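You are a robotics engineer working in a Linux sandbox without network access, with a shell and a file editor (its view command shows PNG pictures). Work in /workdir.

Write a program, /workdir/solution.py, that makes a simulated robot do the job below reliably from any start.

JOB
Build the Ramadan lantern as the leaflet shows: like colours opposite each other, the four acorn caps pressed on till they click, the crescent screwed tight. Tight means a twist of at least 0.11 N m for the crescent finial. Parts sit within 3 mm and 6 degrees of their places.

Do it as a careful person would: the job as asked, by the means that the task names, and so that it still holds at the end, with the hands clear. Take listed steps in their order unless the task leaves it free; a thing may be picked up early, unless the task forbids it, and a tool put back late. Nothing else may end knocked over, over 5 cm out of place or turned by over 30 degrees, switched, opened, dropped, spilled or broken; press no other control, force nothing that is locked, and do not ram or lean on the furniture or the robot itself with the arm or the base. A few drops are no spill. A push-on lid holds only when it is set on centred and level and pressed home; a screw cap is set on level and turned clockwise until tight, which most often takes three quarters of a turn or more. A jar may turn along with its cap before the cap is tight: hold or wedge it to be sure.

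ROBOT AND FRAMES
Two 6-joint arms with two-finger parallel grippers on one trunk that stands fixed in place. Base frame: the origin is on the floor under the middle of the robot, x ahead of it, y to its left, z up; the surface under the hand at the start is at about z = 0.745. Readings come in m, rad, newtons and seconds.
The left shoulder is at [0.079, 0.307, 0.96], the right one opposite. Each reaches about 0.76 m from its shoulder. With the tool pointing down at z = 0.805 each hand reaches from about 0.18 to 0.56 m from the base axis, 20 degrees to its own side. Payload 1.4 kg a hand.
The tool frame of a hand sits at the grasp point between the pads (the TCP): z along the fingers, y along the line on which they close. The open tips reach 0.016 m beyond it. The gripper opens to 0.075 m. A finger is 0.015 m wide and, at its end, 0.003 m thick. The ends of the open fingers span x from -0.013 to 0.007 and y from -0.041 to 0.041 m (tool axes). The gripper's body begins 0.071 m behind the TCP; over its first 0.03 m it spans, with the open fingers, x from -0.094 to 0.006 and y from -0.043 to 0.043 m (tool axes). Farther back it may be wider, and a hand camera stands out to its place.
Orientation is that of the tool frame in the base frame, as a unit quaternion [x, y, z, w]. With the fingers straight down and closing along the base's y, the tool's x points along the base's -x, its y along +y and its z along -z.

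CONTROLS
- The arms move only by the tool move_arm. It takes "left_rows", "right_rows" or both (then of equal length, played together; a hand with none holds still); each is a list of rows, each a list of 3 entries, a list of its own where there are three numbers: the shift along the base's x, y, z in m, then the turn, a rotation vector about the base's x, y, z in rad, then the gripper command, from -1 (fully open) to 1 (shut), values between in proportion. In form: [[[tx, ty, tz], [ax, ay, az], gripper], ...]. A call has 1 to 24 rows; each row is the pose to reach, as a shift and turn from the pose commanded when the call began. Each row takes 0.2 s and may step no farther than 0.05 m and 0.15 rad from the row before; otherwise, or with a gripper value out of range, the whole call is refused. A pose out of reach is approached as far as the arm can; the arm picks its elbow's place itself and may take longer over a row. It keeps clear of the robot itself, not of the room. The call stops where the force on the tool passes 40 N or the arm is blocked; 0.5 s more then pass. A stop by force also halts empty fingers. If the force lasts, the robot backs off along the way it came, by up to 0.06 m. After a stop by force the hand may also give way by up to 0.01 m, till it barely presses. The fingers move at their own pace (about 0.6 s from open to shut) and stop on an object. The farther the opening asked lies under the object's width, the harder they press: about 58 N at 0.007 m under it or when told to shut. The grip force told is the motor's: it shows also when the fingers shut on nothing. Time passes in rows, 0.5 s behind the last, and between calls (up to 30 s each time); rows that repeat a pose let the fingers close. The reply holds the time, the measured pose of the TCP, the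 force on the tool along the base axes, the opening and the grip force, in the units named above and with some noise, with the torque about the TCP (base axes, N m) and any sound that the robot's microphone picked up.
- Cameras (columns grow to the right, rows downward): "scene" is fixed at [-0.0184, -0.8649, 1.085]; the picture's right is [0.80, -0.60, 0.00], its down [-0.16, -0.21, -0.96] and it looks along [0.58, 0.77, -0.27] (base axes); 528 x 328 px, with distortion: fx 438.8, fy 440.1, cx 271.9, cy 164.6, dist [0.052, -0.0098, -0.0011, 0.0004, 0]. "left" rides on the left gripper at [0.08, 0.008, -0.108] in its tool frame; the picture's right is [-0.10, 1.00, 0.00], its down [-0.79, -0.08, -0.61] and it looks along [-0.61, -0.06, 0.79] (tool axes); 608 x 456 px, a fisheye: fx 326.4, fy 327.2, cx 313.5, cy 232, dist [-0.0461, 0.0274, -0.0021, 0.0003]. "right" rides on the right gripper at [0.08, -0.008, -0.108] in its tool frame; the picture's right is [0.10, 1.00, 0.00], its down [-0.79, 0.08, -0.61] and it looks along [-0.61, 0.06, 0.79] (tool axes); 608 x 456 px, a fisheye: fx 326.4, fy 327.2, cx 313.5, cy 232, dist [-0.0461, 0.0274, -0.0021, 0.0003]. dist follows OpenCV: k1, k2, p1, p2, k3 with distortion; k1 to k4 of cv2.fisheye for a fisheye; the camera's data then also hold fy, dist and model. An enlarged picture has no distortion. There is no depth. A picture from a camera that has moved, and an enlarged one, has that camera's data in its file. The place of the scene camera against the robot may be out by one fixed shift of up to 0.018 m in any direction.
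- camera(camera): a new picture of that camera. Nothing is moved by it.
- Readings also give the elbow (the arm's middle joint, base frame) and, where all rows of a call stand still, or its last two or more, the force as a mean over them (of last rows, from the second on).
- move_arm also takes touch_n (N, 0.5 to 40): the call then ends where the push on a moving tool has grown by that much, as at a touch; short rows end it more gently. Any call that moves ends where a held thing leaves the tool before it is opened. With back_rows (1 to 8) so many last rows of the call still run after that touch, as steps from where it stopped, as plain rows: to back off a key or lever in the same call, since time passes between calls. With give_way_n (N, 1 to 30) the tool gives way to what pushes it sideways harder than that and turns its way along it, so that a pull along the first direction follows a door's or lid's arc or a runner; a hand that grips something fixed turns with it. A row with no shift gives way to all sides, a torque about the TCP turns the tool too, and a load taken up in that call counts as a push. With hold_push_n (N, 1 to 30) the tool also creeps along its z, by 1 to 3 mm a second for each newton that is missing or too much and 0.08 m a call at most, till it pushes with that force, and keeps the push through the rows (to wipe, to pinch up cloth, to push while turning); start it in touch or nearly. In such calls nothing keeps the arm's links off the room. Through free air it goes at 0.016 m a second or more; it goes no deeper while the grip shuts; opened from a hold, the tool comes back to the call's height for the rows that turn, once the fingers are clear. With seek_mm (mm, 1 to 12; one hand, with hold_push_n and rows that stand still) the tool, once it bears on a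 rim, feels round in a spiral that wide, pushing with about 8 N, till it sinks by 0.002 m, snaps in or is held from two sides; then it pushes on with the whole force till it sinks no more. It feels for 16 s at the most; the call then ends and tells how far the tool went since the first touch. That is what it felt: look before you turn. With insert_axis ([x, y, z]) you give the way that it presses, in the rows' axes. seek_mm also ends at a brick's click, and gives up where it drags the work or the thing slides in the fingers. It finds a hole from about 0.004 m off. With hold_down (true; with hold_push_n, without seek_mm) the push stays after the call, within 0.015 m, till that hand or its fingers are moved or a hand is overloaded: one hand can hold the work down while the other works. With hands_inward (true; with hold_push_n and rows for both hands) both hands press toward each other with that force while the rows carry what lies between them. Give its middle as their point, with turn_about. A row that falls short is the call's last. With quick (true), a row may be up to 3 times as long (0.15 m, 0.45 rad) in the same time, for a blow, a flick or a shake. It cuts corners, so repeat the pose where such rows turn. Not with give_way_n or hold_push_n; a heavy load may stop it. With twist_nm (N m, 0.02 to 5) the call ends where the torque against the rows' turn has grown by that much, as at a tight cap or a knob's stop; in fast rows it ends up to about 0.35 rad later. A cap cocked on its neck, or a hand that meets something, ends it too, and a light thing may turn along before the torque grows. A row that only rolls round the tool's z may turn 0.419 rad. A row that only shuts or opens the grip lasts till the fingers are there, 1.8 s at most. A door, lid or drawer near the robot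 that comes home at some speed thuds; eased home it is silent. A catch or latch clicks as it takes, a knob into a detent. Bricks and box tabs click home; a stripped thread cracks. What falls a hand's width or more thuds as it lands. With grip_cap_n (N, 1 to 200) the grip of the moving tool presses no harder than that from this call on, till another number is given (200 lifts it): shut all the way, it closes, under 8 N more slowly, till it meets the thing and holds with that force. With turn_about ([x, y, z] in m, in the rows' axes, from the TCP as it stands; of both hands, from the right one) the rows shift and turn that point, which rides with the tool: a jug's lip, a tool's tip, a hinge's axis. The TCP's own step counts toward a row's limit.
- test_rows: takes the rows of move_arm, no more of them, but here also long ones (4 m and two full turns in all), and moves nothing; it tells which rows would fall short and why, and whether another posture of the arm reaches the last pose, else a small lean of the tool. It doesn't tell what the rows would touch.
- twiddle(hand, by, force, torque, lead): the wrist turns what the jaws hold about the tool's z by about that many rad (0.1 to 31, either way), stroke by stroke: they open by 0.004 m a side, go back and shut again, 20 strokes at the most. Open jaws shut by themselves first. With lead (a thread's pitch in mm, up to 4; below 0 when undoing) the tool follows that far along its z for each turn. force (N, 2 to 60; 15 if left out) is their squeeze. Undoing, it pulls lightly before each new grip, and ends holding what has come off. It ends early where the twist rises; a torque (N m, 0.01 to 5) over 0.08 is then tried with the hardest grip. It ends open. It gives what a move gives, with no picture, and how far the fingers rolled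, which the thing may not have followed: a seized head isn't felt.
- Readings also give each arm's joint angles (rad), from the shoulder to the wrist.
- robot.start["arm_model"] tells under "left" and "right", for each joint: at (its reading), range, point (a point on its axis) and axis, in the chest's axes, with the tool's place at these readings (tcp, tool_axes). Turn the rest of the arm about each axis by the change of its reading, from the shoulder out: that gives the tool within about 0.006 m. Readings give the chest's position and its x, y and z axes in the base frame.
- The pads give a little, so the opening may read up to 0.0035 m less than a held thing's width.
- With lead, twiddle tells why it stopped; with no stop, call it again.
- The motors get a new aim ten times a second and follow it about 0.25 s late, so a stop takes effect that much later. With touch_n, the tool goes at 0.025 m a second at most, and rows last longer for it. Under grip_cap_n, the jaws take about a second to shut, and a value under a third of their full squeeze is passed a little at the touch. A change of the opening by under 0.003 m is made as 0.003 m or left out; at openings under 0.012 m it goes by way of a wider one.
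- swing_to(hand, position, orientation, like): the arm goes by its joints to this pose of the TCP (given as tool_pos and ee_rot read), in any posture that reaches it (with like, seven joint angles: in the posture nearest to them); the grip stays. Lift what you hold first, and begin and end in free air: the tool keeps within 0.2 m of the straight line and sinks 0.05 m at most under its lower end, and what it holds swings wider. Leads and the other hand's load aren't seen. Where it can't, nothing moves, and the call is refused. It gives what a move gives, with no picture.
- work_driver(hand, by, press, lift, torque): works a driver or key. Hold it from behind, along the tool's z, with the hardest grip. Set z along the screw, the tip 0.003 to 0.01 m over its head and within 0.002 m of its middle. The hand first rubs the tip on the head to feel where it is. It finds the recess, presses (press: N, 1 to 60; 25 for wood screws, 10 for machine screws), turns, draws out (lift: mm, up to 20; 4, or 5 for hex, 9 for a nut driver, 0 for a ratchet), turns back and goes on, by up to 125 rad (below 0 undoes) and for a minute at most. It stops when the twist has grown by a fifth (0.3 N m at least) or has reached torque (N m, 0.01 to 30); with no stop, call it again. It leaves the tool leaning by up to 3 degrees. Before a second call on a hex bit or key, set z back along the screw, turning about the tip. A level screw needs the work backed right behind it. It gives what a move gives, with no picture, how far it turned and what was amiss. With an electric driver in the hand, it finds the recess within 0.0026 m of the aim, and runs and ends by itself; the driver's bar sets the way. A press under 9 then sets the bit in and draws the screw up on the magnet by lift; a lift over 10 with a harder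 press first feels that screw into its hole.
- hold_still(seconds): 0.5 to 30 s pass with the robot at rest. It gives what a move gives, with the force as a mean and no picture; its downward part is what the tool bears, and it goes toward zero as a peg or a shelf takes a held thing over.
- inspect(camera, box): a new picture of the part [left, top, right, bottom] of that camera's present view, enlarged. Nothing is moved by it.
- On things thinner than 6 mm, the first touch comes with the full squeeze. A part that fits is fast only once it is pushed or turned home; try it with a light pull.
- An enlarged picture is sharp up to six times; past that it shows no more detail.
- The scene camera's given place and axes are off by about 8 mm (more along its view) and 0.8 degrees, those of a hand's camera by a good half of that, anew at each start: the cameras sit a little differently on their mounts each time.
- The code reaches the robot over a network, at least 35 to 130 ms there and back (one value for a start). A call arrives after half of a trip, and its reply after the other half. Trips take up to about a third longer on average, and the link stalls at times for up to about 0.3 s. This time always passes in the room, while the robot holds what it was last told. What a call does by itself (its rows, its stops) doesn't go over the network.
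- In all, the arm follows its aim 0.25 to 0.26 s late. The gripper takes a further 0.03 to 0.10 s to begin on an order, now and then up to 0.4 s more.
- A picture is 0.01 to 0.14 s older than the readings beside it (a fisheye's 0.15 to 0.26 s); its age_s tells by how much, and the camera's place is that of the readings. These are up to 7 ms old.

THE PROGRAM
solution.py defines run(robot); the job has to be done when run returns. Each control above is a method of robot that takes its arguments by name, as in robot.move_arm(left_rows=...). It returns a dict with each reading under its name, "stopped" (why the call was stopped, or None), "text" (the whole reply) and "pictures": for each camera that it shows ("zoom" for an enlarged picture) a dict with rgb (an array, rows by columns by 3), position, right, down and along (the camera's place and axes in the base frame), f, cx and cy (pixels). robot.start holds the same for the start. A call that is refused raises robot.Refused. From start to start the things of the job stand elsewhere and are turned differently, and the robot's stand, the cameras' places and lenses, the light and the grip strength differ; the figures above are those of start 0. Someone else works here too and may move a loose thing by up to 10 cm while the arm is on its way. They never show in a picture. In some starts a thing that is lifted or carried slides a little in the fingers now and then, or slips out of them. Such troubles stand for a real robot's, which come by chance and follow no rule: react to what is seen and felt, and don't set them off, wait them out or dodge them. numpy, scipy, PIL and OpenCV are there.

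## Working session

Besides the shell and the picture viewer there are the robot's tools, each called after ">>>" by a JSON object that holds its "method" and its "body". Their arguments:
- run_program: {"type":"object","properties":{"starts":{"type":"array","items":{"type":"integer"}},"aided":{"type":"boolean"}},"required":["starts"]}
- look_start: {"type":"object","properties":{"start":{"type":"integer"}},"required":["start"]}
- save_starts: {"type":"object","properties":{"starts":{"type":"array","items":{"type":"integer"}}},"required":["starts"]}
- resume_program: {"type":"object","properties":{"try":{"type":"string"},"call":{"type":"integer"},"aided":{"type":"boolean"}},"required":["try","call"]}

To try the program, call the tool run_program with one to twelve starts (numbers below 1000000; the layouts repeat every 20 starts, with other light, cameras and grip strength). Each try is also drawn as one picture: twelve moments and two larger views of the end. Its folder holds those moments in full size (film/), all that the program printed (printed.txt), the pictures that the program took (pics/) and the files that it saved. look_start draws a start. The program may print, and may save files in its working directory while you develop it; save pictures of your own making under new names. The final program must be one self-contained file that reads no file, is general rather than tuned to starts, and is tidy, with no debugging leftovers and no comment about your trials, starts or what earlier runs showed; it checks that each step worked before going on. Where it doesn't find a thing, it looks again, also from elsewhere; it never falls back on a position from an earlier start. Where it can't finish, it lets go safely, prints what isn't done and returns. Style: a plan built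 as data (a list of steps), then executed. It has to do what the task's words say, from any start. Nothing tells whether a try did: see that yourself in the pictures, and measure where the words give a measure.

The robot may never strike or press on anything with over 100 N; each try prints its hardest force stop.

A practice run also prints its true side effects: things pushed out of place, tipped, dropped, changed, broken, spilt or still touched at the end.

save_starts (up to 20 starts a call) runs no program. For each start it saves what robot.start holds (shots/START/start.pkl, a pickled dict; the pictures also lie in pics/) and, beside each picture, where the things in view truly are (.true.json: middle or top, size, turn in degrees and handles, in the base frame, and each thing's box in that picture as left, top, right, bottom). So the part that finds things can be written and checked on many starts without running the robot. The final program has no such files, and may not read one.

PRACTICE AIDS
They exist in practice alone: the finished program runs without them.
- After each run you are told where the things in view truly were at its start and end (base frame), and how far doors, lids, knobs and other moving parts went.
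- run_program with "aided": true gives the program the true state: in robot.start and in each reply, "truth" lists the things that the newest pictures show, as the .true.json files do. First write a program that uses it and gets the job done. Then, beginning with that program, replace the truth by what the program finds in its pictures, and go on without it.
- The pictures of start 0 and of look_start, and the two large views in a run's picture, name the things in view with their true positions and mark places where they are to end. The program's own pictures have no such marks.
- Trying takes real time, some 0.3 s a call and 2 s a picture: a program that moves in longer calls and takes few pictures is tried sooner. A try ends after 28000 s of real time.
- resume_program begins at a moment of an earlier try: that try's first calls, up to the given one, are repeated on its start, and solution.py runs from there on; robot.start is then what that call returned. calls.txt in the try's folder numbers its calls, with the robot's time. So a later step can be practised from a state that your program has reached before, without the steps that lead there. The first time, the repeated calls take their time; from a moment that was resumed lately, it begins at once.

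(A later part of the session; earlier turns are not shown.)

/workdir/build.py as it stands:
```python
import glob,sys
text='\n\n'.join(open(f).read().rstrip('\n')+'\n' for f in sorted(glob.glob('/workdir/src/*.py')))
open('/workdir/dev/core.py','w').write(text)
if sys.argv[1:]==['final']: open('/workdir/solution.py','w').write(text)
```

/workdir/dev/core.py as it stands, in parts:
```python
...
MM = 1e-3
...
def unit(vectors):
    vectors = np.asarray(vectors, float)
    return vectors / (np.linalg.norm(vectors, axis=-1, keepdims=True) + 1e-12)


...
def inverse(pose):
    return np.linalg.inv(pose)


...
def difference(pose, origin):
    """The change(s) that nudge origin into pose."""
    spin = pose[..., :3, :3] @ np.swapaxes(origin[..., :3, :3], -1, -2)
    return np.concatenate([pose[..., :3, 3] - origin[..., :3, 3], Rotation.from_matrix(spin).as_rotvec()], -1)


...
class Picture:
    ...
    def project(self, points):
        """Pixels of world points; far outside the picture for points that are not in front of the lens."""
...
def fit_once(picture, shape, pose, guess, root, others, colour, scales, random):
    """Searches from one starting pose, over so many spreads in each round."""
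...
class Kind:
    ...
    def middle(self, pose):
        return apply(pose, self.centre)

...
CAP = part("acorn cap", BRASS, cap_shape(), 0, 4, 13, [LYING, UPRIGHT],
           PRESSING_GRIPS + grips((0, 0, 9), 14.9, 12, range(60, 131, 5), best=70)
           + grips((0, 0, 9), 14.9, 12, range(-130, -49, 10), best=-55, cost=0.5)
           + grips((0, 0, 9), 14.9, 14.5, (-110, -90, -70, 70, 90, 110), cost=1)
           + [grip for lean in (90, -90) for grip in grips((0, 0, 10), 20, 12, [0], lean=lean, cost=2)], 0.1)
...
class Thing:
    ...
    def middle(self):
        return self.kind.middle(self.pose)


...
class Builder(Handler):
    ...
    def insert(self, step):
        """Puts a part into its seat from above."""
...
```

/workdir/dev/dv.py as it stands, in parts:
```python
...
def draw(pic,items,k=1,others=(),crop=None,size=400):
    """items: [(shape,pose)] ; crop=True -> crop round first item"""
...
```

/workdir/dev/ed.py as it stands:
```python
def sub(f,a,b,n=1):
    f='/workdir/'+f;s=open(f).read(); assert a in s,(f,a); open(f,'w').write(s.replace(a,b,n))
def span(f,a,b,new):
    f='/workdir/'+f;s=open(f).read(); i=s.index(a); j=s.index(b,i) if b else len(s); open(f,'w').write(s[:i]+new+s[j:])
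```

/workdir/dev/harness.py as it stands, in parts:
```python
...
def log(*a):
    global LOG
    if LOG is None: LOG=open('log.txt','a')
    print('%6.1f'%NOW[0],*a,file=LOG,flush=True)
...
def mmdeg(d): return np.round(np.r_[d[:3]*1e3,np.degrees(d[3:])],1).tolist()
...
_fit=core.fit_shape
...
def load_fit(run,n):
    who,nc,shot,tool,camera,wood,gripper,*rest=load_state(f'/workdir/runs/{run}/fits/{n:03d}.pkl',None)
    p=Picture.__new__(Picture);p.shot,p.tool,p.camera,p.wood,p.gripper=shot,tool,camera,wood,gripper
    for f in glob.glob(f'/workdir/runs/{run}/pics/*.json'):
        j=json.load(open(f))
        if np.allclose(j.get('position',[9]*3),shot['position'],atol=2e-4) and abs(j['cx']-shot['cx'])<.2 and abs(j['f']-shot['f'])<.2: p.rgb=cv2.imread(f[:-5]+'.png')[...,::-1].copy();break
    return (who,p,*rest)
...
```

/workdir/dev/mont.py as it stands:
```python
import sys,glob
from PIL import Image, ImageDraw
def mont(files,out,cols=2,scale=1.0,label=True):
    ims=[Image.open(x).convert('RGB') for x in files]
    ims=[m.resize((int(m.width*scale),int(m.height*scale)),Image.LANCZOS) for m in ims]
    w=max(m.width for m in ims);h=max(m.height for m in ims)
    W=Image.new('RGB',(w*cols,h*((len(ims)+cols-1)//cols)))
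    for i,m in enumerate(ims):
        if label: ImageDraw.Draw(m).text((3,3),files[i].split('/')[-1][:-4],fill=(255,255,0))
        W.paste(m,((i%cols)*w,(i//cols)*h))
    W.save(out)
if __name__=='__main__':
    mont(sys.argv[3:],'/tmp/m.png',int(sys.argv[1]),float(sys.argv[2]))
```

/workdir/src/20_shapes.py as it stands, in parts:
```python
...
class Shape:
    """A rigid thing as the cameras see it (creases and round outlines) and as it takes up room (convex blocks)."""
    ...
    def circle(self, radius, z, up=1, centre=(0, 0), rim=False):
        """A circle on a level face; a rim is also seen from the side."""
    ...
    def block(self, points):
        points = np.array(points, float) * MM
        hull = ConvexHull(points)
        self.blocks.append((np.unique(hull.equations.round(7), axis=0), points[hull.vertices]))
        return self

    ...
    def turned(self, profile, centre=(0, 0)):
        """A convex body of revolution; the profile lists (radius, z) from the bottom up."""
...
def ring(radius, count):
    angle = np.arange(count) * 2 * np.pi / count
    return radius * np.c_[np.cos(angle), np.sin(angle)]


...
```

```bash
cd /workdir && dev/lg 023_start11 "settle|withdraw|reach_down" | awk '/STEP 3 /{f=1} /STEP 4 /{f=0} f' | cut -c1-220; for r in 023_start0 023_start5 023_start11 023_start14; do echo $r; dev/lg $r | awk '/STEP 13 /{exit} 1' | grep -E "check_hold.*FAR|watch" | cut -c1-150; done
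```

```text
 244.0 STEP 3 stand the candle in the holder
 250.4 fit012 examine candle q0.74 n124 s3.5 [-1.4,3.3,-1.9,0.6,-0.7,-0.1] 
 250.4 > grasp candle right at [ 0.453 -0.102 0.779] tilt 21 head 43 cost 0.55
 253.6 fit013 grasp candle q0.72 n123 s2.4 [0,-2.1,-0.6,-0,-0.1,-0.3] far+0.00
 266.3 set_gap n2 off [-2.7,-0.5,-2.4,-0.4,0.6,0.2] z 44.6 w 28.8 
 268.7 fit014 check_hold candle q0.59 n107 s1.9 [-0.8,0.4,0.1,0.2,-0.4,-0.1] far+0.00
 271.5 > carry tilt 19 head 75 room 0.18
 271.5 fit015 check_hold candle q0.60 n107 s0.2 [-0.1,0,0.1,-0,-0,0] far-0.00
 271.5 fit016 sight_lantern lantern q0.66 n617 s2.1 [-0.2,2.4,-0,0,0,0.3] far+0.00
 279.9 fit017 check_hold candle q0.38 n107 s0.9 [0.3,0,-0.3,-0.2,0.1,0.1] far+0.00
 279.9 SAID While trying to stand the candle in the holder: the candle is not in the fingers as it should be
 280.9 relax n1 off [0,0.1,0.1,-0.1,-0.1,0.1] z 75.3 w 28.8 
 325.7 > carry tilt 19 head 76 room 0.17
 325.7 fit018 check_hold candle q0.58 n107 s0.5 [0,0.1,0,-0.1,0.2,0.1] far+0.02
 325.7 fit019 sight_lantern lantern q0.67 n624 s0.9 [-0.8,0.3,0.2,0,0,0] far-0.00
 339.2 fit020 check_hold candle q0.40 n107 s0.7 [0.2,0,-0.2,-0.1,-0,0] far-0.07
 339.2 SAID While trying to stand the candle in the holder: the candle is not in the fingers as it should be
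 340.2 relax n1 off [-0.5,0.5,0.5,-0,-0.1,0.1] z 76.3 w 28.8 
 383.5 > carry tilt 19 head 76 room 0.18
 383.5 fit021 check_hold candle q0.58 n107 s0.3 [-0,0,0.1,-0.1,-0,0] far+0.03
 383.5 fit022 sight_lantern lantern q0.68 n626 s1.6 [1.6,-0.9,0.1,0,0,-0.2] far-0.00
 394.5 fit023 check_hold candle q0.58 n88 s0.7 [0.2,0.1,-0.2,-0.2,0.1,0.1] far+0.00
 394.5 fit024 sight_lantern lantern q0.69 n576 s2.0 [0.7,-1.1,0.7,0,0.1,-0.1] far+0.00
 400.6 feel_down n10 off [-1.8,0.7,-3.4,-0.1,0.2,0.4] z 65.2 w 28.5 
 401.7 insert n3 off [-0.9,-0.5,-1.3,0.1,0.3,0.2] z 57.8 w 28.5 
 403.7 feel_down n7 off [-1.3,0.2,-2.7,-0.2,0.2,0.1] z 56.9 w 28.5 
 405.3 release n5 off [0,-0.2,-0.8,-0.2,-0.1,0] z 56.0 w 28.5 
 406.2 set_gap n1 off [-0.1,-0,-0.7,-0.1,-0,0] z 56.2 w 42.6 
 410.8 fit025 sight_lantern lantern q0.65 n621 s0.7 [-0.6,0.5,-0,0,-0,0.1] far-0.00
 410.8 fit026 check_seat candle q0.83 n94 s1.8 [-0.3,-2.7,-0,-0.3,-0,-0] FAR near0.78
023_start0
 565.4 fit063 watch pane q0.58 n184 s1.1 [0.8,0.1,0.1,-0.1,-0.1,-0.5] own [0.2,0.8,0.1,0.1,-0.1,-0.5]
 624.5 fit075 watch pane q0.59 n173 s1.0 [0.4,-0,0,-0.1,-0.1,-0.6] own [0.1,0.3,0,0.1,-0.1,-0.6]
 690.1 fit087 watch pane q0.65 n196 s1.8 [4.9,2.4,-1.8,1.4,-5.1,0.5] own [5.4,1,-1.8,-0,-5.3,0.4]
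 754.8 fit099 watch pane q0.68 n183 s1.7 [-0.9,1.8,-0.6,0.7,0.2,0.1] own [-0.3,1.9,-0.6,0.7,-0.1,0.1]
 798.5 fit106 watch pane q0.69 n197 s0.7 [2.6,0.7,-2.4,0.3,-1.4,-0] own [2.7,-0.1,-2.4,-0.1,-1.4,-0]
023_start5
 418.6 fit041 check_hold pillar q0.80 n333 s1.4 [0.2,-1.3,1.5,0.9,0.8,1.1] FAR near0.74
 555.5 fit063 watch pane q0.66 n189 s2.1 [-1.3,4.6,3.3,0,-0.1,-0.6] own [-4.7,1,3.3,0.1,-0,-0.6]
 632.9 fit075 watch pane q0.68 n192 s1.4 [0.5,1.7,2.2,1,0.2,-0.4] own [-1.3,1.2,2.2,0.2,1,-0.3]
 697.7 fit087 watch pane q0.81 n194 s1.6 [-7.9,-3.3,1.7,-0.9,2.1,-0.1] own [-8.5,0.6,1.7,0.2,2.3,-0.1]
 766.7 fit099 watch pane q0.83 n188 s0.5 [-0.1,0.6,0.5,0.2,0.2,0.1] own [0.2,0.6,0.5,0.2,0.1,0.1]
023_start11
 667.2 fit069 watch pane q0.70 n196 s1.3 [0.4,0.9,-0.5,-0.2,0,0.7] own [0.9,0.3,-0.5,-0.1,0.2,0.7]
 727.4 fit081 watch pane q0.70 n197 s2.1 [0.4,-2.9,0.6,-0.8,-0.2,0.3] own [-1.8,-2.3,0.6,-0.7,0.4,0.2]
 813.1 fit093 watch pane q0.50 n174 s1.5 [-0.8,1.8,2,-1.1,-1.6,-0.3] own [-1.8,0.8,2,0.3,-1.9,-0.3]
 878.2 fit105 watch pane q0.55 n183 s2.1 [-1.3,3,2.3,0.4,0,-0.8] own [-3,1.3,2.2,0.3,0.3,-0.8]
023_start14
 316.4 fit023 check_hold pillar q0.82 n335 s0.7 [-2.6,-0.1,1.4,0.1,-1.8,-0.6] FAR near0.71
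 551.9 fit063 watch pane q0.56 n187 s2.0 [0.7,4,1.1,-0.1,-0.1,-0.7] own [-3.9,1.1,1.1,0.1,-0.1,-0.7]
 619.3 fit075 watch pane q0.62 n187 s1.6 [-1.1,2.3,0.6,-0.7,0.2,-0.7] own [-2.4,-0.8,0.5,-0.3,-0.7,-0.7]
 677.6 fit087 watch pane q0.63 n185 s1.1 [0.6,-0,1.9,0.1,-2.7,-0.1] own [0.6,-0.1,1.9,-0.2,-2.7,-0.1]
 737.1 fit099 watch pane q0.67 n162 s1.3 [-0.4,0.3,2.5,0.3,-2.8,-0.2] own [-0.3,0.3,2.5,0.1,-2.8,-0.1]
```

```bash
cd /workdir && rm -f /tmp/m.png; python3 dev/mont.py 3 0.7 runs/023_start11/fits/0{15,17,20}.jpg runs/023_start5/fits/0{63,87}.jpg runs/023_start0/fits/087.jpg; sed -n 1,198p src/30_vision.py
```

```text
# ---------------------------------------------------------------------------- pictures

WOOD, GREY, BRASS, RED, GREEN, PALE, UNSEEN = range(7)
USUAL_WOOD = np.array([4.42, 0.38, 0.47])


def camera_pose(shot):
    pose = shift(*shot["position"])
    pose[:3, :3] = Rotation.from_matrix(np.array([shot["right"], shot["down"], shot["along"]]).T).as_matrix()
    return pose


class Picture:
    """One picture of a hand camera, with the state of its arm."""

    def __init__(self, shot, model, joints, strain, gap, wood=USUAL_WOOD):
        self.shot, self.joints, self.strain, self.wood = shot, joints, strain, wood
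        self.rgb = np.asarray(shot["rgb"])
        self.gripper = gripper_shape(gap, camera=False)
        self.place(model)

    def place(self, model):
        self.tool = model.tool(self.joints, self.strain)
        self.camera = self.tool @ model.mount

    @cached_property
    def features(self):
        """Log brightness, redness and yellowness, which the strength of the light leaves alone."""
        logs = np.log(cv2.GaussianBlur(self.rgb.astype(np.float32), (0, 0), 0.8) + 12)
        return np.dstack([logs.mean(2), 1.5 * (logs[..., 0] - logs[..., 1]), 1.5 * (logs[..., 1] - logs[..., 2])])

    def measure_wood(self):
        woodlike = (np.abs(self.features - USUAL_WOOD) < (0.8, 0.22, 0.27)).all(2)
        if woodlike.sum() > 10000:
            self.wood = np.median(self.features[woodlike], axis=0)
        return self.wood

    @cached_property
    def materials(self):
        """Labels each pixel by its colour, which is judged against that of the table's wood."""
        light, red, yellow = np.moveaxis(self.features - self.wood, 2, 0)
        hue, warmth = red - yellow, red + yellow
        tests = {RED: hue > 0.24, GREEN: (hue < -0.25) & (red < -0.45), BRASS: (hue < -0.25) & (yellow > -0.1),
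                 UNSEEN: (light < -0.75) | (warmth > 0.35), PALE: (red < -0.17) & (light + 0.8 * warmth > -0.22),
                 GREY: warmth < -0.45}
        return np.select(list(tests.values()), list(tests), WOOD).astype(np.uint8)

    def project(self, points):
        """Pixels of world points; far outside the picture for points that are not in front of the lens."""
        local = apply(inverse(self.camera), points)
        across, depth = local[..., :2], local[..., 2]
        if self.shot.get("model") == "fisheye":
            radius = np.linalg.norm(across, axis=-1) + 1e-12
            angle = np.arctan2(radius, depth).clip(max=1.5)
            scale = angle * np.polyval([*self.shot["dist"][3::-1], 1], angle ** 2) / radius
        else:
            scale = 1 / np.maximum(depth, 1e-4)
        focal = self.shot["f"], self.shot.get("fy", self.shot["f"])
        return across * scale[..., None] * focal + (self.shot["cx"], self.shot["cy"])

    def contains(self, pixels, margin=3):
        return ((pixels > margin) & (pixels < np.array(self.rgb.shape[1::-1]) - 1 - margin)).all(-1)

    def edges(self, shape, pose, others=()):
        """The shape's visible edge points: in the world, in pixels, their outward normals there, and outline flags."""
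        eye = self.camera[:3, 3]
        rows = shape.edges(apply(inverse(pose), eye))
        points = apply(pose, rows[:, :3])
        pixels = self.project(points)
        seen = self.contains(pixels)
        for other, place in [(self.gripper, self.tool), *others]:
            local = inverse(place)
            seen[seen] = ~other.hides(apply(local, points[seen]), apply(local, eye))
        rows, points, pixels = rows[seen], points[seen], pixels[seen]
        along, outward = [self.project(points + 1e-4 * rows[:, i:i + 3] @ pose[:3, :3].T) - pixels for i in (3, 6)]
        normals = unit(along[:, ::-1] * [1, -1])
        normals *= np.where((normals * outward).sum(1) < 0, -1, 1)[:, None]
        return points, pixels, normals, rows[:, 9] > 0

    def slopes(self, points, normals, pivot):
        """How far each edge point moves along its normal (pixels) as the thing is nudged about the pivot."""
        pixels = self.project(points)
        by_shift = np.stack([((self.project(points + 1e-5 * axis) - pixels) * normals).sum(1) for axis in np.eye(3)], 1) / 1e-5
        return np.c_[by_shift, np.cross(points - pivot, by_shift)]

    def contrasts(self, pixels, normals, reach):
        """The steps of the features along each normal, from -reach to reach pixels."""
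        line = pixels[:, None] + np.arange(-reach - 1, reach + 2)[:, None] * normals[:, None]
        total = 0
        for aside in range(-2, 3):
            grid = (line + aside * normals[:, None, ::-1] * [1, -1]).astype(np.float32)
            total = total + cv2.remap(self.features, grid, None, cv2.INTER_LINEAR, borderMode=cv2.BORDER_REPLICATE)
        return (total[:, 2:] - total[:, :-2]) / 10

    def plausible(self, pixels, normals, reach, outline, colour):
        """How well the colours on either side suit an edge of the thing, from -reach to reach pixels."""
        line = (pixels[:, None] + np.arange(-reach - 4, reach + 5)[:, None] * normals[:, None]).astype(np.float32)
        share = ndimage.uniform_filter1d(cv2.remap((self.materials == colour).astype(np.float32), line, None, cv2.INTER_LINEAR), 5)
        inside, outside = share[:, :-8], share[:, 8:]
        return np.where(outline[:, None], (0.35 + 0.65 * inside) * (1 - 0.35 * outside), 0.35 + 0.325 * (inside + outside))

    def tinted(self, shape, pose, others, colour):
        """The share of the shape's visible edges that have the colour beside them."""
        columns, rows = self.edges(shape, pose, others)[1].astype(int).T
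        return ndimage.maximum_filter(self.materials == colour, 7)[rows, columns].sum() / max(1, len(rows))


@dataclass
class Fit:
    """A shape's pose as fitted to a picture; quality is about the share of its edges that were found."""
    pose: np.ndarray
    quality: float = 0.0
    covariance: np.ndarray = field(default_factory=lambda: np.eye(6))
    count: int = 0
    surprise: float = 0.0

    def merit(self):
        return self.quality - 0.002 * self.surprise ** 2


def spread(across, up, tip, yaw):
    """The square root of a pose's covariance, from millimetres and degrees."""
    return np.diag([across * MM, across * MM, up * MM, tip * DEG, tip * DEG, yaw * DEG])


def spread_about(frame, pose, millimetres, degrees):
    """The same for a pose that may be off by shifts along, and turns about, the axes of another frame."""
    axes, lever = frame[:3, :3], pose[:3, 3] - frame[:3, 3]
    root = np.block([[axes, np.cross(axes.T, lever).T], [np.zeros((3, 3)), axes]])
    return root * np.r_[np.array(millimetres) * MM, np.array(degrees) * DEG]


def edge_peaks(contrasts):
    """Places and weights of the candidate edges along each search line."""
    strength = np.linalg.norm(contrasts, axis=2)
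    before, middle, after = strength[:, :-2], strength[:, 1:-1], strength[:, 2:]
    peak = np.where((middle > before) & (middle >= after), middle, 0)
    reach = peak.shape[1] // 2
    places = np.arange(-reach, reach + 1) + (peak > 0) * 0.5 * (before - after) / np.minimum(before - 2 * middle + after, -1e-9)
    return places, peak ** 2 / (peak ** 2 + 0.03 ** 2) * peak / (peak.max(1, keepdims=True) + 1e-9)


def edge_shares(slopes):
    """How much each edge point counts: the more, the fewer others tell the same about the pose."""
    slopes = slopes * np.repeat([MM, DEG], 3)
    leverage = (slopes @ np.linalg.inv(slopes.T @ slopes + np.eye(6)) * slopes).sum(1)
    shares = (leverage / leverage.sum() + 1 / len(slopes)).clip(max=0.08)
    return shares / shares.sum()


def search_edges(weights, shares, slopes, offset, scale, random):
    """The change of pose, in units of its spread, that lays most of the edges on edges of the picture."""
    reach = weights.shape[1] // 2
    guesses = np.vstack([np.zeros(6), random.normal(size=(3000, 6)) * scale])
    blur = max(1.5, scale * np.sqrt((slopes ** 2).sum(1).mean()) / 4)
    keep = np.searchsorted(np.cumsum(shares), (np.arange(300) + 0.5) / 300)
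    weights, slopes = weights[keep], slopes[keep]
    while True:
        table = ndimage.gaussian_filter1d(ndimage.maximum_filter1d(weights, int(blur) | 1, axis=1), blur / 2, axis=1)
        table -= table.mean(1, keepdims=True)
        table[:, [0, -1]] = 0
        columns = (np.rint(guesses @ slopes.T) + reach).clip(0, 2 * reach).astype(int)
        scores = table[np.arange(len(table)), columns].mean(1) - 0.002 * ((guesses + offset) ** 2).sum(1)
        best = guesses[np.argsort(-scores)[:60]]
        if blur <= 1.5:
            return best[0]
        blur = max(1.5, 0.7 * blur)
        root = np.linalg.cholesky(np.linalg.inv(1.5 * slopes.T @ slopes / len(slopes) / blur ** 2 + np.eye(6) / (0.4 * scale) ** 2))
        guesses = np.vstack([best, np.repeat(best, 25, 0) + random.normal(size=(1500, 6)) @ root.T])


def fit_once(picture, shape, pose, guess, root, others, colour, scales, random):
    """Searches from one starting pose, over so many spreads in each round."""
    for scale in scales:
        points, pixels, normals, outline = picture.edges(shape, pose, others)
        if len(points) < 12:
            return Fit(guess, covariance=root @ root.T)
        raw = picture.slopes(points, normals, pose[:3, 3])
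        slopes, shares = raw @ root, edge_shares(raw)
        offset = np.linalg.solve(root, difference(pose, guess))
        reach = int(np.clip(3 * scale * np.sqrt((slopes ** 2).sum(1).mean()), 6, 90))
        places, weights = edge_peaks(picture.contrasts(pixels, normals, reach + 1))
        change = np.zeros(6)
        if scale:
            suited = 1 if colour is None else picture.plausible(pixels, normals, reach, outline, colour)
            change = search_edges(weights * suited, shares, slopes, offset, scale, random)
        for width in (3, 2.5, 2, 2, 1.5, 1.5) if scale else (2, 1.5, 1.5, 1.2, 1.2):
            misses = places - (slopes @ change)[:, None]
            votes = weights * np.exp(-0.5 * (misses / width) ** 2)
            support = votes.sum(1)
            trust = support / (support + 0.15) * shares * min(0.25 * len(points), 12 * len(points) ** 0.25)
            miss = (votes * misses).sum(1) / (support + 1e-9)
            normal = (slopes.T * trust) @ slopes + np.eye(6)
            change = change + np.linalg.solve(normal, slopes.T @ (trust * miss) - change - offset)
        pose = nudged(pose, root @ change)
    return Fit(pose, support @ shares, root @ np.linalg.inv(normal) @ root.T, len(points), np.linalg.norm(change + offset))
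```

View /tmp/m.png

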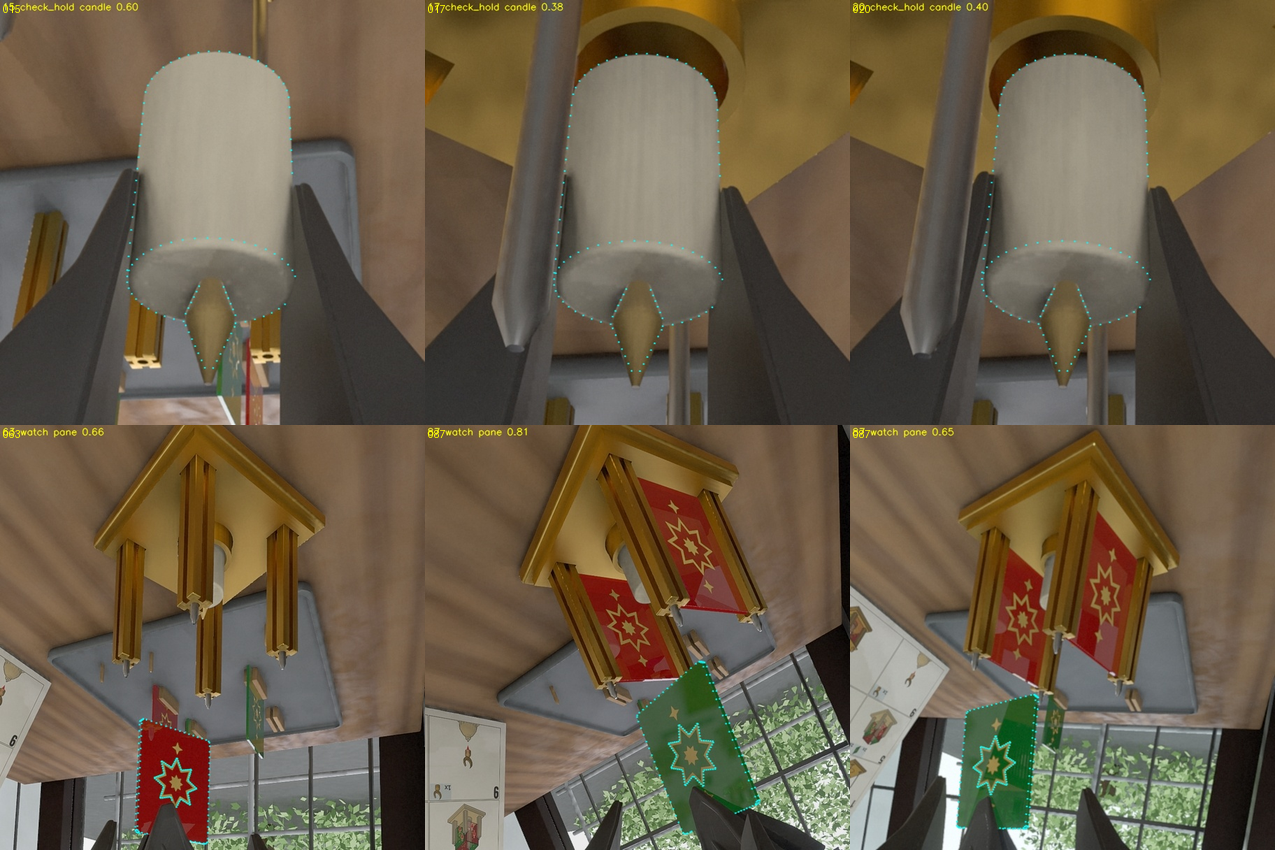

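```bash
cd /workdir && cat > /tmp/c2.py <<'E'
import sys; sys.path.insert(0,'/workdir/dev')
from harness import *
import harness
ims=[]
for run,n in (('023_start0',131),('023_start0',139),('023_start14',124),('023_start14',135),('023_start5',None),('023_start11',None)):
    if n is None:
        n=[int(l.split()[1][3:]) for l in open(f'runs/{run}/log.txt') if 'check_hold cap' in l and int(l.split()[5][1:])<70][0]
    who,p,shape,guess,roots,others,colour=load_fit(run,n)
    f=harness._fit(p,CAP.shape,guess,roots[0],others,colour,1)
    T=inverse(p.tool);print(run,n,round(f.quality,2),f.count,mmdeg(difference(T@f.pose,T@guess)))
    im=draw(p,[(CAP.shape,f.pose)],others=others);c=p.project(CAP.middle(f.pose)).astype(int)
    im=np.pad(im,((200,200),(200,200),(0,0)))[c[1]+200-150:c[1]+200+150,c[0]+200-150:c[0]+200+150]
    ims.append(cv2.resize(im,None,fx=1.5,fy=1.5))
cv2.imwrite('/tmp/m.png',np.vstack([np.hstack(ims[:3]),np.hstack(ims[3:])])[...,::-1])
E
export OMP_NUM_THREADS=1 OPENBLAS_NUM_THREADS=1; rm -f /tmp/m.png; python3 /tmp/c2.py
```

```text
023_start0 131 0.5 47 [-0.4, -0.3, 0.0, 0.2, -0.1, -0.0]
023_start0 139 0.58 46 [-0.0, -0.3, -0.4, -0.1, 0.2, 0.0]
023_start14 124 0.63 60 [-0.2, 0.4, -0.2, 0.0, 0.1, 0.0]
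023_start14 135 0.53 63 [-0.1, -0.5, -0.4, 0.2, 0.1, -0.0]
023_start5 116 0.54 55 [0.5, 0.4, -1.0, -0.0, -0.6, -0.1]
023_start11 132 0.67 45 [0.0, -0.2, -0.5, -0.1, 0.3, 0.0]
```

View /tmp/m.png

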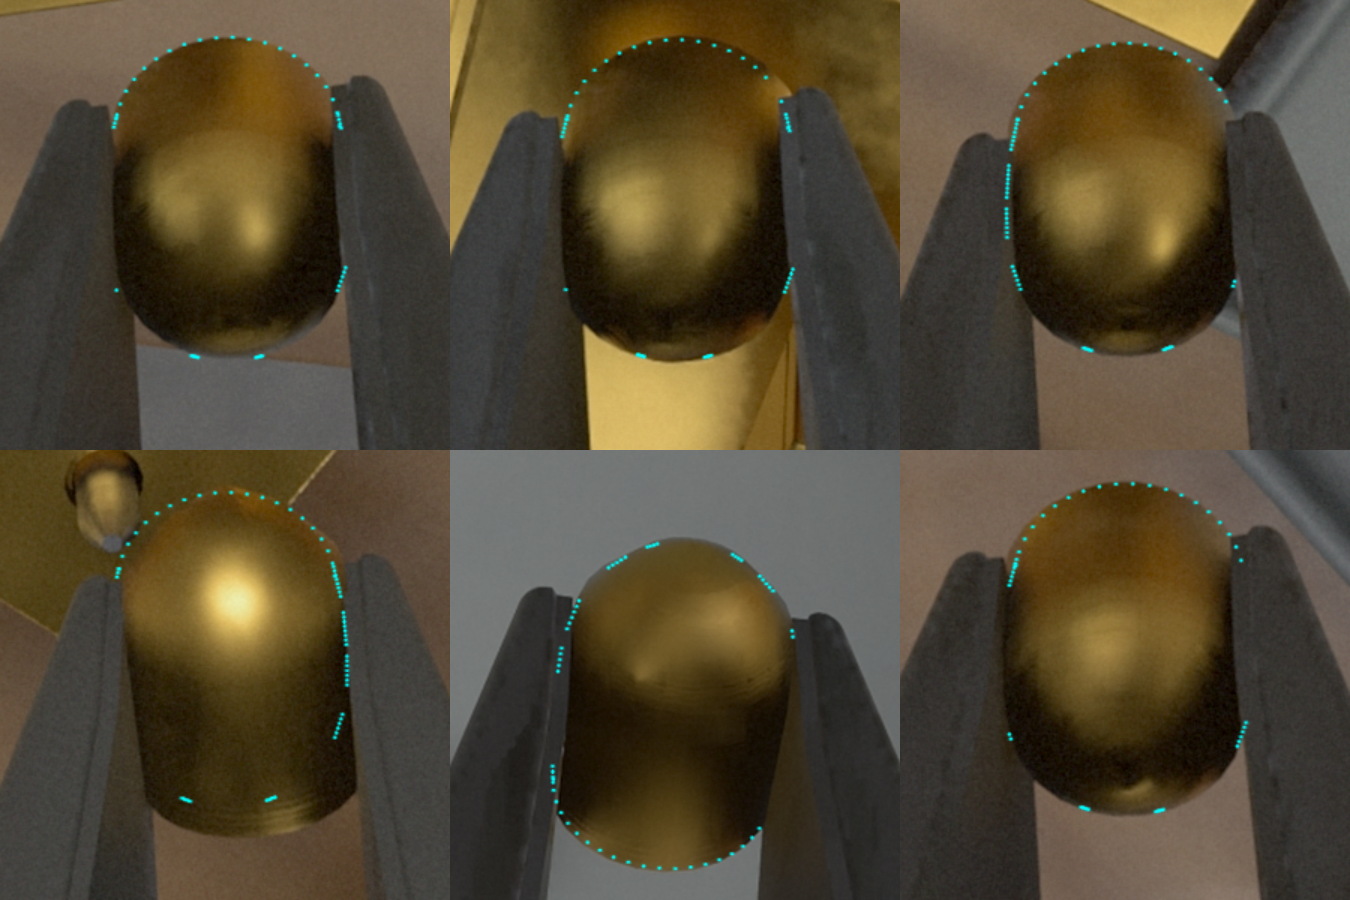

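```bash
cd /workdir && sed -n 1,194p src/20_shapes.py
```

```text
# ---------------------------------------------------------------------------- shapes

class Shape:
    """A rigid thing as the cameras see it (creases and round outlines) and as it takes up room (convex blocks)."""

    def __init__(self, spacing=2.0):
        self.spacing = spacing
        self.creases = np.zeros((0, 12))   # point, direction, the normals of the two faces
        self.rounds = np.zeros((0, 6))     # centre of a circle about z, radius, the surface normal (outward, up)
        self.blocks = []                   # the face planes and the corners of each block

    def dots(self, start, end):
        """Points along an edge. They lie sparser on a long one, lest it outweigh the short ones."""
        length = np.linalg.norm(end - start)
        count = max(1, round(min(2 * length, 4.5 * np.sqrt(length)) / self.spacing))
        return start + np.outer((np.arange(count) + 0.5) / count, end - start)

    def crease(self, start, end, normal, other):
        start, end = np.array(start, float), np.array(end, float)
        points = self.dots(start, end)
        rest = np.tile(np.r_[unit(end - start), unit(normal), unit(other)], (len(points), 1))
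        self.creases = np.vstack([self.creases, np.c_[points * MM, rest]])
        return self

    def outline(self, polygon, z, up=1):
        """A closed line drawn on a level face."""
        for a, b in zip(polygon, np.roll(polygon, -1, 0)):
            self.crease([*a, z], [*b, z], [0, 0, up], [0, 0, up])
        return self

    def circle(self, radius, z, up=1, centre=(0, 0), rim=False):
        """A circle on a level face; a rim is also seen from the side."""
        count = max(12, int(2 * np.pi * radius / self.spacing))
        angle = np.arange(count) * 2 * np.pi / count
        out = np.c_[np.cos(angle), np.sin(angle), 0 * angle]
        face = np.tile([0.0, 0.0, up], (count, 1))
        rows = np.c_[(radius * out + [*centre, z]) * MM, np.cross([0, 0, 1], out), out if rim else face, face]
        self.creases = np.vstack([self.creases, rows])
        return self

    def block(self, points):
        points = np.array(points, float) * MM
        hull = ConvexHull(points)
        self.blocks.append((np.unique(hull.equations.round(7), axis=0), points[hull.vertices]))
        return self

    def slab(self, polygon, low, high):
        return self.block([[*point, z] for point in polygon for z in (low, high)])

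    def prism(self, polygon, low, high, convex=True):
        """An upright prism over a polygon that runs counterclockwise."""
        polygon = np.array(polygon, float)
        following = np.roll(polygon, -1, 0)
        sides = unit([[dy, -dx, 0] for dx, dy in following - polygon])
        for i, (a, b) in enumerate(zip(polygon, following)):
            self.crease([*a, high], [*b, high], sides[i], [0, 0, 1])
            self.crease([*a, low], [*b, low], sides[i], [0, 0, -1])
            if sides[i] @ sides[i - 1] < 0.85:
                self.crease([*a, low], [*a, high], sides[i], sides[i - 1])
        return self.slab(polygon, low, high) if convex else self

    def turned(self, profile, centre=(0, 0)):
        """A convex body of revolution; the profile lists (radius, z) from the bottom up."""
        profile = np.array(profile, float)
        for a, b in zip(profile, profile[1:]):
            along = unit(b - a)
            for radius, z in self.dots(a, b):
                row = [centre[0] * MM, centre[1] * MM, z * MM, radius * MM, along[1], -along[0]]
                self.rounds = np.vstack([self.rounds, row])
        return self.block([[*point, z] for radius, z in profile for point in ring(radius, 12) + centre])

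    def add(self, other, pose=np.eye(4)):
        """Takes in another shape; its round parts have to stay upright."""
        creases = other.creases.reshape(-1, 4, 3) @ pose[:3, :3].T
        creases[:, 0] += pose[:3, 3]
        self.creases = np.vstack([self.creases, creases.reshape(-1, 12)])
        self.rounds = np.vstack([self.rounds, np.c_[apply(pose, other.rounds[:, :3]), other.rounds[:, 3:]]])
        self.blocks += [(planes @ inverse(pose), apply(pose, corners)) for planes, corners in other.blocks]
        return self

    @property
    def corners(self):
        return np.vstack([corners for _, corners in self.blocks])

    def distance(self, points):
        """A lower bound of each point's distance from the shape; negative inside."""
        return np.min([(points @ planes[:, :3].T + planes[:, 3]).max(-1) for planes, _ in self.blocks], axis=0)

    def hides(self, points, eye):
        """Which of the points the shape hides from the eye."""
        hidden = np.zeros(len(points), bool)
        for planes, _ in self.blocks:
            height = points @ planes[:, :3].T + planes[:, 3] + 0.3 * MM
            climb = (eye - points) @ planes[:, :3].T
            crossing = -height / np.where(climb == 0, 1e-12, climb)
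            hidden |= np.where(climb < 0, crossing, 0).max(1).clip(0) < np.where(climb >= 0, crossing, 1).min(1).clip(max=1)
        return hidden

    def edges(self, eye):
        """What an eye sees of the edges: rows of point, direction, outward normal and whether on the outline."""
        rows = self.creases
        view = unit(eye - rows[:, :3])
        first, second = (view * rows[:, 6:9]).sum(1), (view * rows[:, 9:12]).sum(1)
        seen = np.maximum(first, second) > np.where(first == second, 0.15, 0)
        found = [np.c_[rows[:, :6], rows[:, 6:9] + rows[:, 9:12], first * second < 0][seen]]
        rows = self.rounds
        view = eye - rows[:, :3]
        cosine = (rows[:, 3] * rows[:, 4] - view[:, 2] * rows[:, 5]) / (np.hypot(*view[:, :2].T) * rows[:, 4] + 1e-12)
        grazed = np.abs(cosine) < 0.97
        rows, view, cosine = rows[grazed], view[grazed], cosine[grazed]
        for side in (1, -1):
            angle = np.arctan2(view[:, 1], view[:, 0]) + side * np.arccos(cosine)
            out = np.c_[np.cos(angle), np.sin(angle), 0 * angle]
            points, normals = rows[:, :3] + rows[:, 3:4] * out, rows[:, 4:5] * out + rows[:, 5:6] * [0, 0, 1]
            found.append(np.c_[points, unit(np.cross(normals, eye - points)), normals, np.ones(len(rows))])
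        found = np.vstack(found)
        return found[~self.hides(found[:, :3], eye)]

    @cached_property
    def skin(self):
        """Points spread over the surface, a few millimetres apart."""
        low, high = self.corners.min(0), self.corners.max(0)
        step = max(2.5 * MM, (high - low).max() / 35)
        axes = [np.linspace(a, b, int((b - a) / step) + 2) for a, b in zip(low, high)]
        grid = np.stack(np.meshgrid(*axes), -1).reshape(-1, 3)
        found = [self.corners, self.creases[:, :3]]
        for planes, _ in self.blocks:
            heights = grid @ planes[:, :3].T + planes[:, 3]
            near = np.abs(heights.max(1)) < 0.6 * step
            points = grid[near] - heights[near].max(1)[:, None] * planes[heights[near].argmax(1), :3]
            found.append(points[(points @ planes[:, :3].T + planes[:, 3]).max(1) < 0.1 * MM])
        points = np.vstack(found)
        return points[np.unique((points / (2.5 * MM)).round(), axis=0, return_index=True)[1]]


def square(half, centre=(0, 0)):
    return half * np.array([[1, 1], [-1, 1], [-1, -1], [1, -1]]) + centre


def rectangle(x0, x1, y0, y1):
    return np.array([[x1, y1], [x0, y1], [x0, y0], [x1, y0]], float)


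def ring(radius, count):
    angle = np.arange(count) * 2 * np.pi / count
    return radius * np.c_[np.cos(angle), np.sin(angle)]


def quarter_turns(points):
    """The plane points and their copies a quarter, a half and three quarters of a turn on."""
    return [np.array(points, float) @ turn(Z, k * np.pi / 2)[:2, :2].T for k in range(4)]


ROD_OFFSET = 40.0
ROD_TIP = 119.0
BASE_TOP = 17.0


def base_shape():
    shape = Shape(2.5).prism(square(61.4), 4, 11).prism(square(56), 11, BASE_TOP).circle(20.5, BASE_TOP)
    for centre in square(ROD_OFFSET):
        shape.outline(square(8.25, centre), BASE_TOP)
        shape.turned([(2.4, BASE_TOP), (2.4, 115), (0.7, ROD_TIP)], centre).circle(0.7, ROD_TIP, centre=centre, rim=True)
    return shape


def holder_shape():
    shape = Shape().turned([(19.95, 0.8), (19.95, 18)]).slab(ring(19, 12), 0, 1)
    return shape.circle(19.95, 18, rim=True).circle(19.95, 0.8, -1, rim=True).circle(16.3, 18)


def candle_shape():
    shape = Shape().turned([(15, 3), (15, 46)]).turned([(2, 46), (4.6, 53), (0.4, 62.5)]).slab(ring(14.5, 12), 0, 3)
    return shape.circle(14.9, 46, rim=True).circle(15, 3, -1, rim=True)


def pillar_shape(half=7.8, groove=2.0, core=5.1):
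    section = np.vstack(quarter_turns([(half, -groove), (core, -groove), (core, groove), (half, groove), (half, half)]))
    shape = Shape(1.8).prism(section, 0, 95, convex=False).slab(square(core), 0, 95)
    for post in quarter_turns(rectangle(groove, half, groove, half)):
        shape.slab(post, 0, 95)
    for end, up in ((0, -1), (95, 1)):
        shape.circle(2.7, end, up)
    return shape


def pane_shape(half=34.2, height=88.4, cut=1.8):
    face = [(half, cut), (half, height - cut), (half - cut, height), (cut - half, height),
            (-half, height - cut), (-half, cut), (cut - half, 0), (half - cut, 0)]
    star = ring(1, 16) * np.tile([21.3, 12.8], 8)[:, None] + (0, height / 2)
    flat = Shape(2.5).prism(face, -1.5, 1.5).outline(star, 1.6).outline(star, -1.6, -1)
    return Shape().add(flat, turn(X, np.pi / 2))
```

```bash
cd /workdir && PYTHONPATH=dev python3 - <<'E'
from ed import *
sub('src/20_shapes.py','''    def add(self, other, pose=np.eye(4)):''','''    def domed(self, radius, low, high, power):
        """The smooth top of a body of revolution, between two heights; it is the more pointed the lower the power."""
        angles = np.linspace(0, np.pi / 2, 25)
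        profile = np.c_[radius * np.cos(angles) ** (2 / power), low + (high - low) * np.sin(angles) ** (2 / power)]
        middles, along = (profile[1:] + profile[:-1]) / 2 * MM, unit(np.diff(profile, axis=0))
        self.rounds = np.vstack([self.rounds, np.c_[0 * middles, middles[:, ::-1], along[:, 1], -along[:, 0]]])
        return self.block([[*point, z] for radius, z in profile[::6] for point in ring(radius, 12)])

    def add(self, other, pose=np.eye(4)):''')
E
cat > /tmp/c3.py <<'E'
import sys; sys.path.insert(0,'/workdir/dev')
from harness import *
import harness
from scipy.optimize import minimize
D=[]
for run,last in (('023_start0',135),('023_start14',128),('023_start5',120),('023_start11',136)):
    for l in open(f'runs/{run}/log.txt'):
        w=l.split()
        if len(w)>4 and w[1].startswith('fit') and w[3]=='cap' and w[2] in('grasp','check_hold') and int(w[1][3:])<=last:
            who,p,shape,guess,roots,others,colour=load_fit(run,int(w[1][3:]))
            f=harness._fit(p,CAP.shape,guess,roots[0],others,colour,1)
            D.append((run,w[1],who,p,f.pose,roots[0],others,f.quality,f.count))
print(len(D),np.mean([d[7] for d in D]))
def mk(x):
    r0,r1,z1,H,pw,zb=x
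    s=Shape(1.5).turned([(r0,0),(r1,zb),(r1,z1)]).domed(r1,z1,H,pw)
    s.spacing=1.0
    return s.circle(r0,0,-1,rim=True).circle(3.7,0,-1)
rng=np.random.default_rng(0)
def score(x,v=False):
    s=mk(x);fs=[fit_once(d[3],s,d[4],d[4],d[5]*1.5,d[6],None,(0,0),rng) for d in D]
    if v:
        for d,f in zip(D,fs): print(d[0],d[1],d[2],'%.2f n%d -> %.2f n%d'%(d[7],d[8],f.quality,f.count),mmdeg(difference(f.pose,d[4])))
    return -np.mean([f.quality for f in fs])
x0=np.array([7.1,7.35,11.5,19.6,1.9,2.]);st=np.array([.15,.15,1,.5,.15,1.])
r=minimize(score,x0,method='Nelder-Mead',options=dict(initial_simplex=np.vstack([x0,x0+np.diag(st)]),maxfev=220));print(r.x,r.fun);score(r.x,True)
E
export OMP_NUM_THREADS=1 OPENBLAS_NUM_THREADS=1; python3 build.py; time python3 /tmp/c3.py
```

```text
30 0.6771417326220761
[ 7.118  7.478 10.423 19.618  1.884  2.281] -0.717637495238975
023_start0 fit122 grasp 0.73 n136 -> 0.76 n112 [-0.1, -0.3, -2.0, 0.3, 0.4, -0.1]
023_start0 fit123 check_hold 0.63 n137 -> 0.72 n115 [-0.1, -0.1, -0.9, 0.2, -0.2, 0.1]
023_start0 fit124 check_hold 0.66 n138 -> 0.71 n116 [0.5, 1.0, 0.2, -0.1, -0.0, 0.0]
023_start0 fit126 check_hold 0.59 n138 -> 0.62 n115 [0.7, 1.5, 0.3, -0.0, -0.1, 0.0]
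023_start0 fit130 grasp 0.72 n79 -> 0.72 n61 [-0.5, -0.1, -1.1, -0.1, 0.6, -1.1]
023_start0 fit131 check_hold 0.50 n47 -> 0.61 n40 [-0.6, -0.1, -1.0, 0.5, 0.8, -0.0]
023_start0 fit132 check_hold 0.59 n50 -> 0.68 n43 [-0.1, -0.2, -0.4, -0.1, 0.3, 0.0]
023_start0 fit134 check_hold 0.59 n50 -> 0.70 n43 [-0.1, -0.2, -0.3, -0.2, 0.2, -0.0]
023_start14 fit115 grasp 0.74 n159 -> 0.79 n131 [0.3, 0.4, -1.8, 0.7, 0.7, -0.1]
023_start14 fit116 check_hold 0.72 n128 -> 0.72 n103 [0.2, 0.3, -0.9, -0.1, 0.1, -0.0]
023_start14 fit117 check_hold 0.71 n133 -> 0.74 n106 [0.1, 0.8, 0.3, -0.3, 0.1, -0.0]
023_start14 fit119 check_hold 0.74 n133 -> 0.73 n106 [0.1, 1.1, 0.4, -0.2, -0.0, -0.0]
023_start14 fit123 grasp 0.75 n79 -> 0.71 n63 [-0.3, -0.2, -0.5, 0.2, -0.2, -0.4]
023_start14 fit124 check_hold 0.63 n60 -> 0.59 n49 [-0.2, -0.1, -0.3, -0.2, 0.3, 0.0]
023_start14 fit125 check_hold 0.69 n53 -> 0.73 n46 [0.4, 0.1, -0.5, -0.2, -0.5, 0.0]
023_start14 fit127 check_hold 0.60 n62 -> 0.67 n48 [0.4, 0.2, -0.4, 0.4, -0.3, 0.0]
023_start5 fit115 grasp 0.86 n97 -> 0.86 n79 [0.5, -0.9, -1.3, 0.4, -0.4, 0.1]
023_start5 fit116 check_hold 0.54 n55 -> 0.73 n41 [0.1, -0.4, -0.2, 0.1, 0.1, -0.0]
023_start5 fit118 grasp 0.79 n159 -> 0.83 n131 [0.1, -0.3, -1.3, -0.0, 0.7, 0.1]
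023_start5 fit119 check_hold 0.73 n122 -> 0.77 n102 [0.1, -0.3, -1.2, -0.1, 0.0, 0.1]
023_start5 fit120 check_hold 0.73 n123 -> 0.77 n104 [0.7, 0.4, 0.2, -0.0, 0.1, -0.0]
023_start11 fit121 grasp 0.78 n114 -> 0.82 n92 [0.6, -1.1, -1.7, -0.4, -0.2, -0.2]
023_start11 fit123 grasp 0.75 n159 -> 0.78 n133 [0.0, -0.3, -1.7, 0.3, 1.0, 0.1]
023_start11 fit124 check_hold 0.64 n124 -> 0.72 n104 [-0.0, -0.3, -1.4, -0.3, 0.1, 0.3]
023_start11 fit125 check_hold 0.70 n127 -> 0.72 n107 [0.8, 0.9, 0.2, -0.2, -0.0, -0.0]
023_start11 fit127 check_hold 0.70 n127 -> 0.70 n108 [0.7, 0.9, 0.2, 0.0, 0.1, -0.0]
023_start11 fit131 grasp 0.76 n78 -> 0.73 n62 [-0.3, -0.2, -0.7, 0.5, 0.1, 0.3]
023_start11 fit132 check_hold 0.67 n45 -> 0.67 n36 [-0.1, -0.1, -0.2, -0.0, 0.2, -0.0]
023_start11 fit133 check_hold 0.57 n47 -> 0.64 n39 [-0.1, -0.1, 0.4, -0.4, 0.0, -0.0]
023_start11 fit135 check_hold 0.52 n40 -> 0.59 n36 [-0.0, -0.0, 0.4, -0.1, 0.2, -0.0]
real	0m50.983s
user	0m50.633s
sys	0m0.204s
```

```bash
cd /workdir && python3 - <<'E'
s=open('/tmp/c3.py').read()
s=s.replace("    return -np.mean([f.quality for f in fs])","    los=np.mean([difference(f.pose,d[4])[:3]@unit(d[4][:3,3]-d[3].camera[:3,3]) for d,f in zip(D,fs)])*1e3\n    return -np.mean([f.quality for f in fs])+0.1*los**2")
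s=s.replace("x0=np.array([7.1,7.35,11.5,19.6,1.9,2.])","x0=np.array([7.05,7.38,10.5,19.6,1.88,2.3])").replace("print(d[0],d[1]","(d[8]<70 or d[2]=='grasp') and print(d[0],d[1]")
open('/tmp/c3.py','w').write(s)
E
export OMP_NUM_THREADS=1 OPENBLAS_NUM_THREADS=1; python3 /tmp/c3.py
```

```text
30 0.6771417326220761
[ 7.043  7.422 10.522 19.435  1.848  2.815] -0.7076314813505339
023_start0 fit122 grasp 0.73 n136 -> 0.75 n112 [-0.0, -0.1, -0.5, -0.0, 0.1, -0.1]
023_start0 fit130 grasp 0.72 n79 -> 0.71 n61 [-0.2, 0.0, -0.5, 0.2, -0.0, -0.1]
023_start0 fit131 check_hold 0.50 n47 -> 0.63 n42 [-0.3, -0.0, -0.4, 0.7, 0.4, -0.0]
023_start0 fit132 check_hold 0.59 n50 -> 0.65 n44 [0.2, 0.1, 0.1, 0.2, -0.1, 0.0]
023_start0 fit134 check_hold 0.59 n50 -> 0.69 n44 [0.2, 0.1, 0.2, 0.2, -0.0, 0.0]
023_start14 fit115 grasp 0.74 n159 -> 0.77 n131 [0.0, 0.1, -0.3, 0.0, 0.0, -0.1]
023_start14 fit123 grasp 0.75 n79 -> 0.71 n63 [0.1, 0.1, 0.2, 0.5, -0.5, -1.1]
023_start14 fit124 check_hold 0.63 n60 -> 0.57 n51 [0.2, 0.1, 0.3, -0.0, -0.1, -0.0]
023_start14 fit125 check_hold 0.69 n53 -> 0.69 n47 [-0.1, -0.1, 0.0, -0.3, -0.1, 0.0]
023_start14 fit127 check_hold 0.60 n62 -> 0.68 n48 [0.0, -0.0, 0.0, -0.0, -0.1, -0.0]
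023_start5 fit115 grasp 0.86 n97 -> 0.87 n79 [0.1, -0.1, -0.1, -0.2, -0.1, 0.0]
023_start5 fit116 check_hold 0.54 n55 -> 0.66 n47 [-0.1, 0.2, 0.4, -0.2, -0.1, 0.3]
023_start5 fit118 grasp 0.79 n159 -> 0.82 n131 [-0.0, -0.0, -0.1, -0.1, -0.1, 0.1]
023_start11 fit121 grasp 0.78 n114 -> 0.82 n92 [0.2, -0.3, -0.5, 0.4, 0.1, -0.1]
023_start11 fit123 grasp 0.75 n159 -> 0.76 n133 [-0.0, -0.1, -0.3, 0.1, 0.2, 0.1]
023_start11 fit131 grasp 0.76 n78 -> 0.76 n63 [-0.0, -0.0, -0.1, 0.1, -0.4, 0.5]
023_start11 fit132 check_hold 0.67 n45 -> 0.66 n37 [0.2, 0.1, 0.3, 0.1, -0.2, 0.0]
023_start11 fit133 check_hold 0.57 n47 -> 0.54 n41 [0.1, -0.1, 0.1, 0.1, 0.1, -0.0]
023_start11 fit135 check_hold 0.52 n40 -> 0.50 n36 [-0.1, -0.1, 0.4, 0.0, 0.3, -0.0]
```

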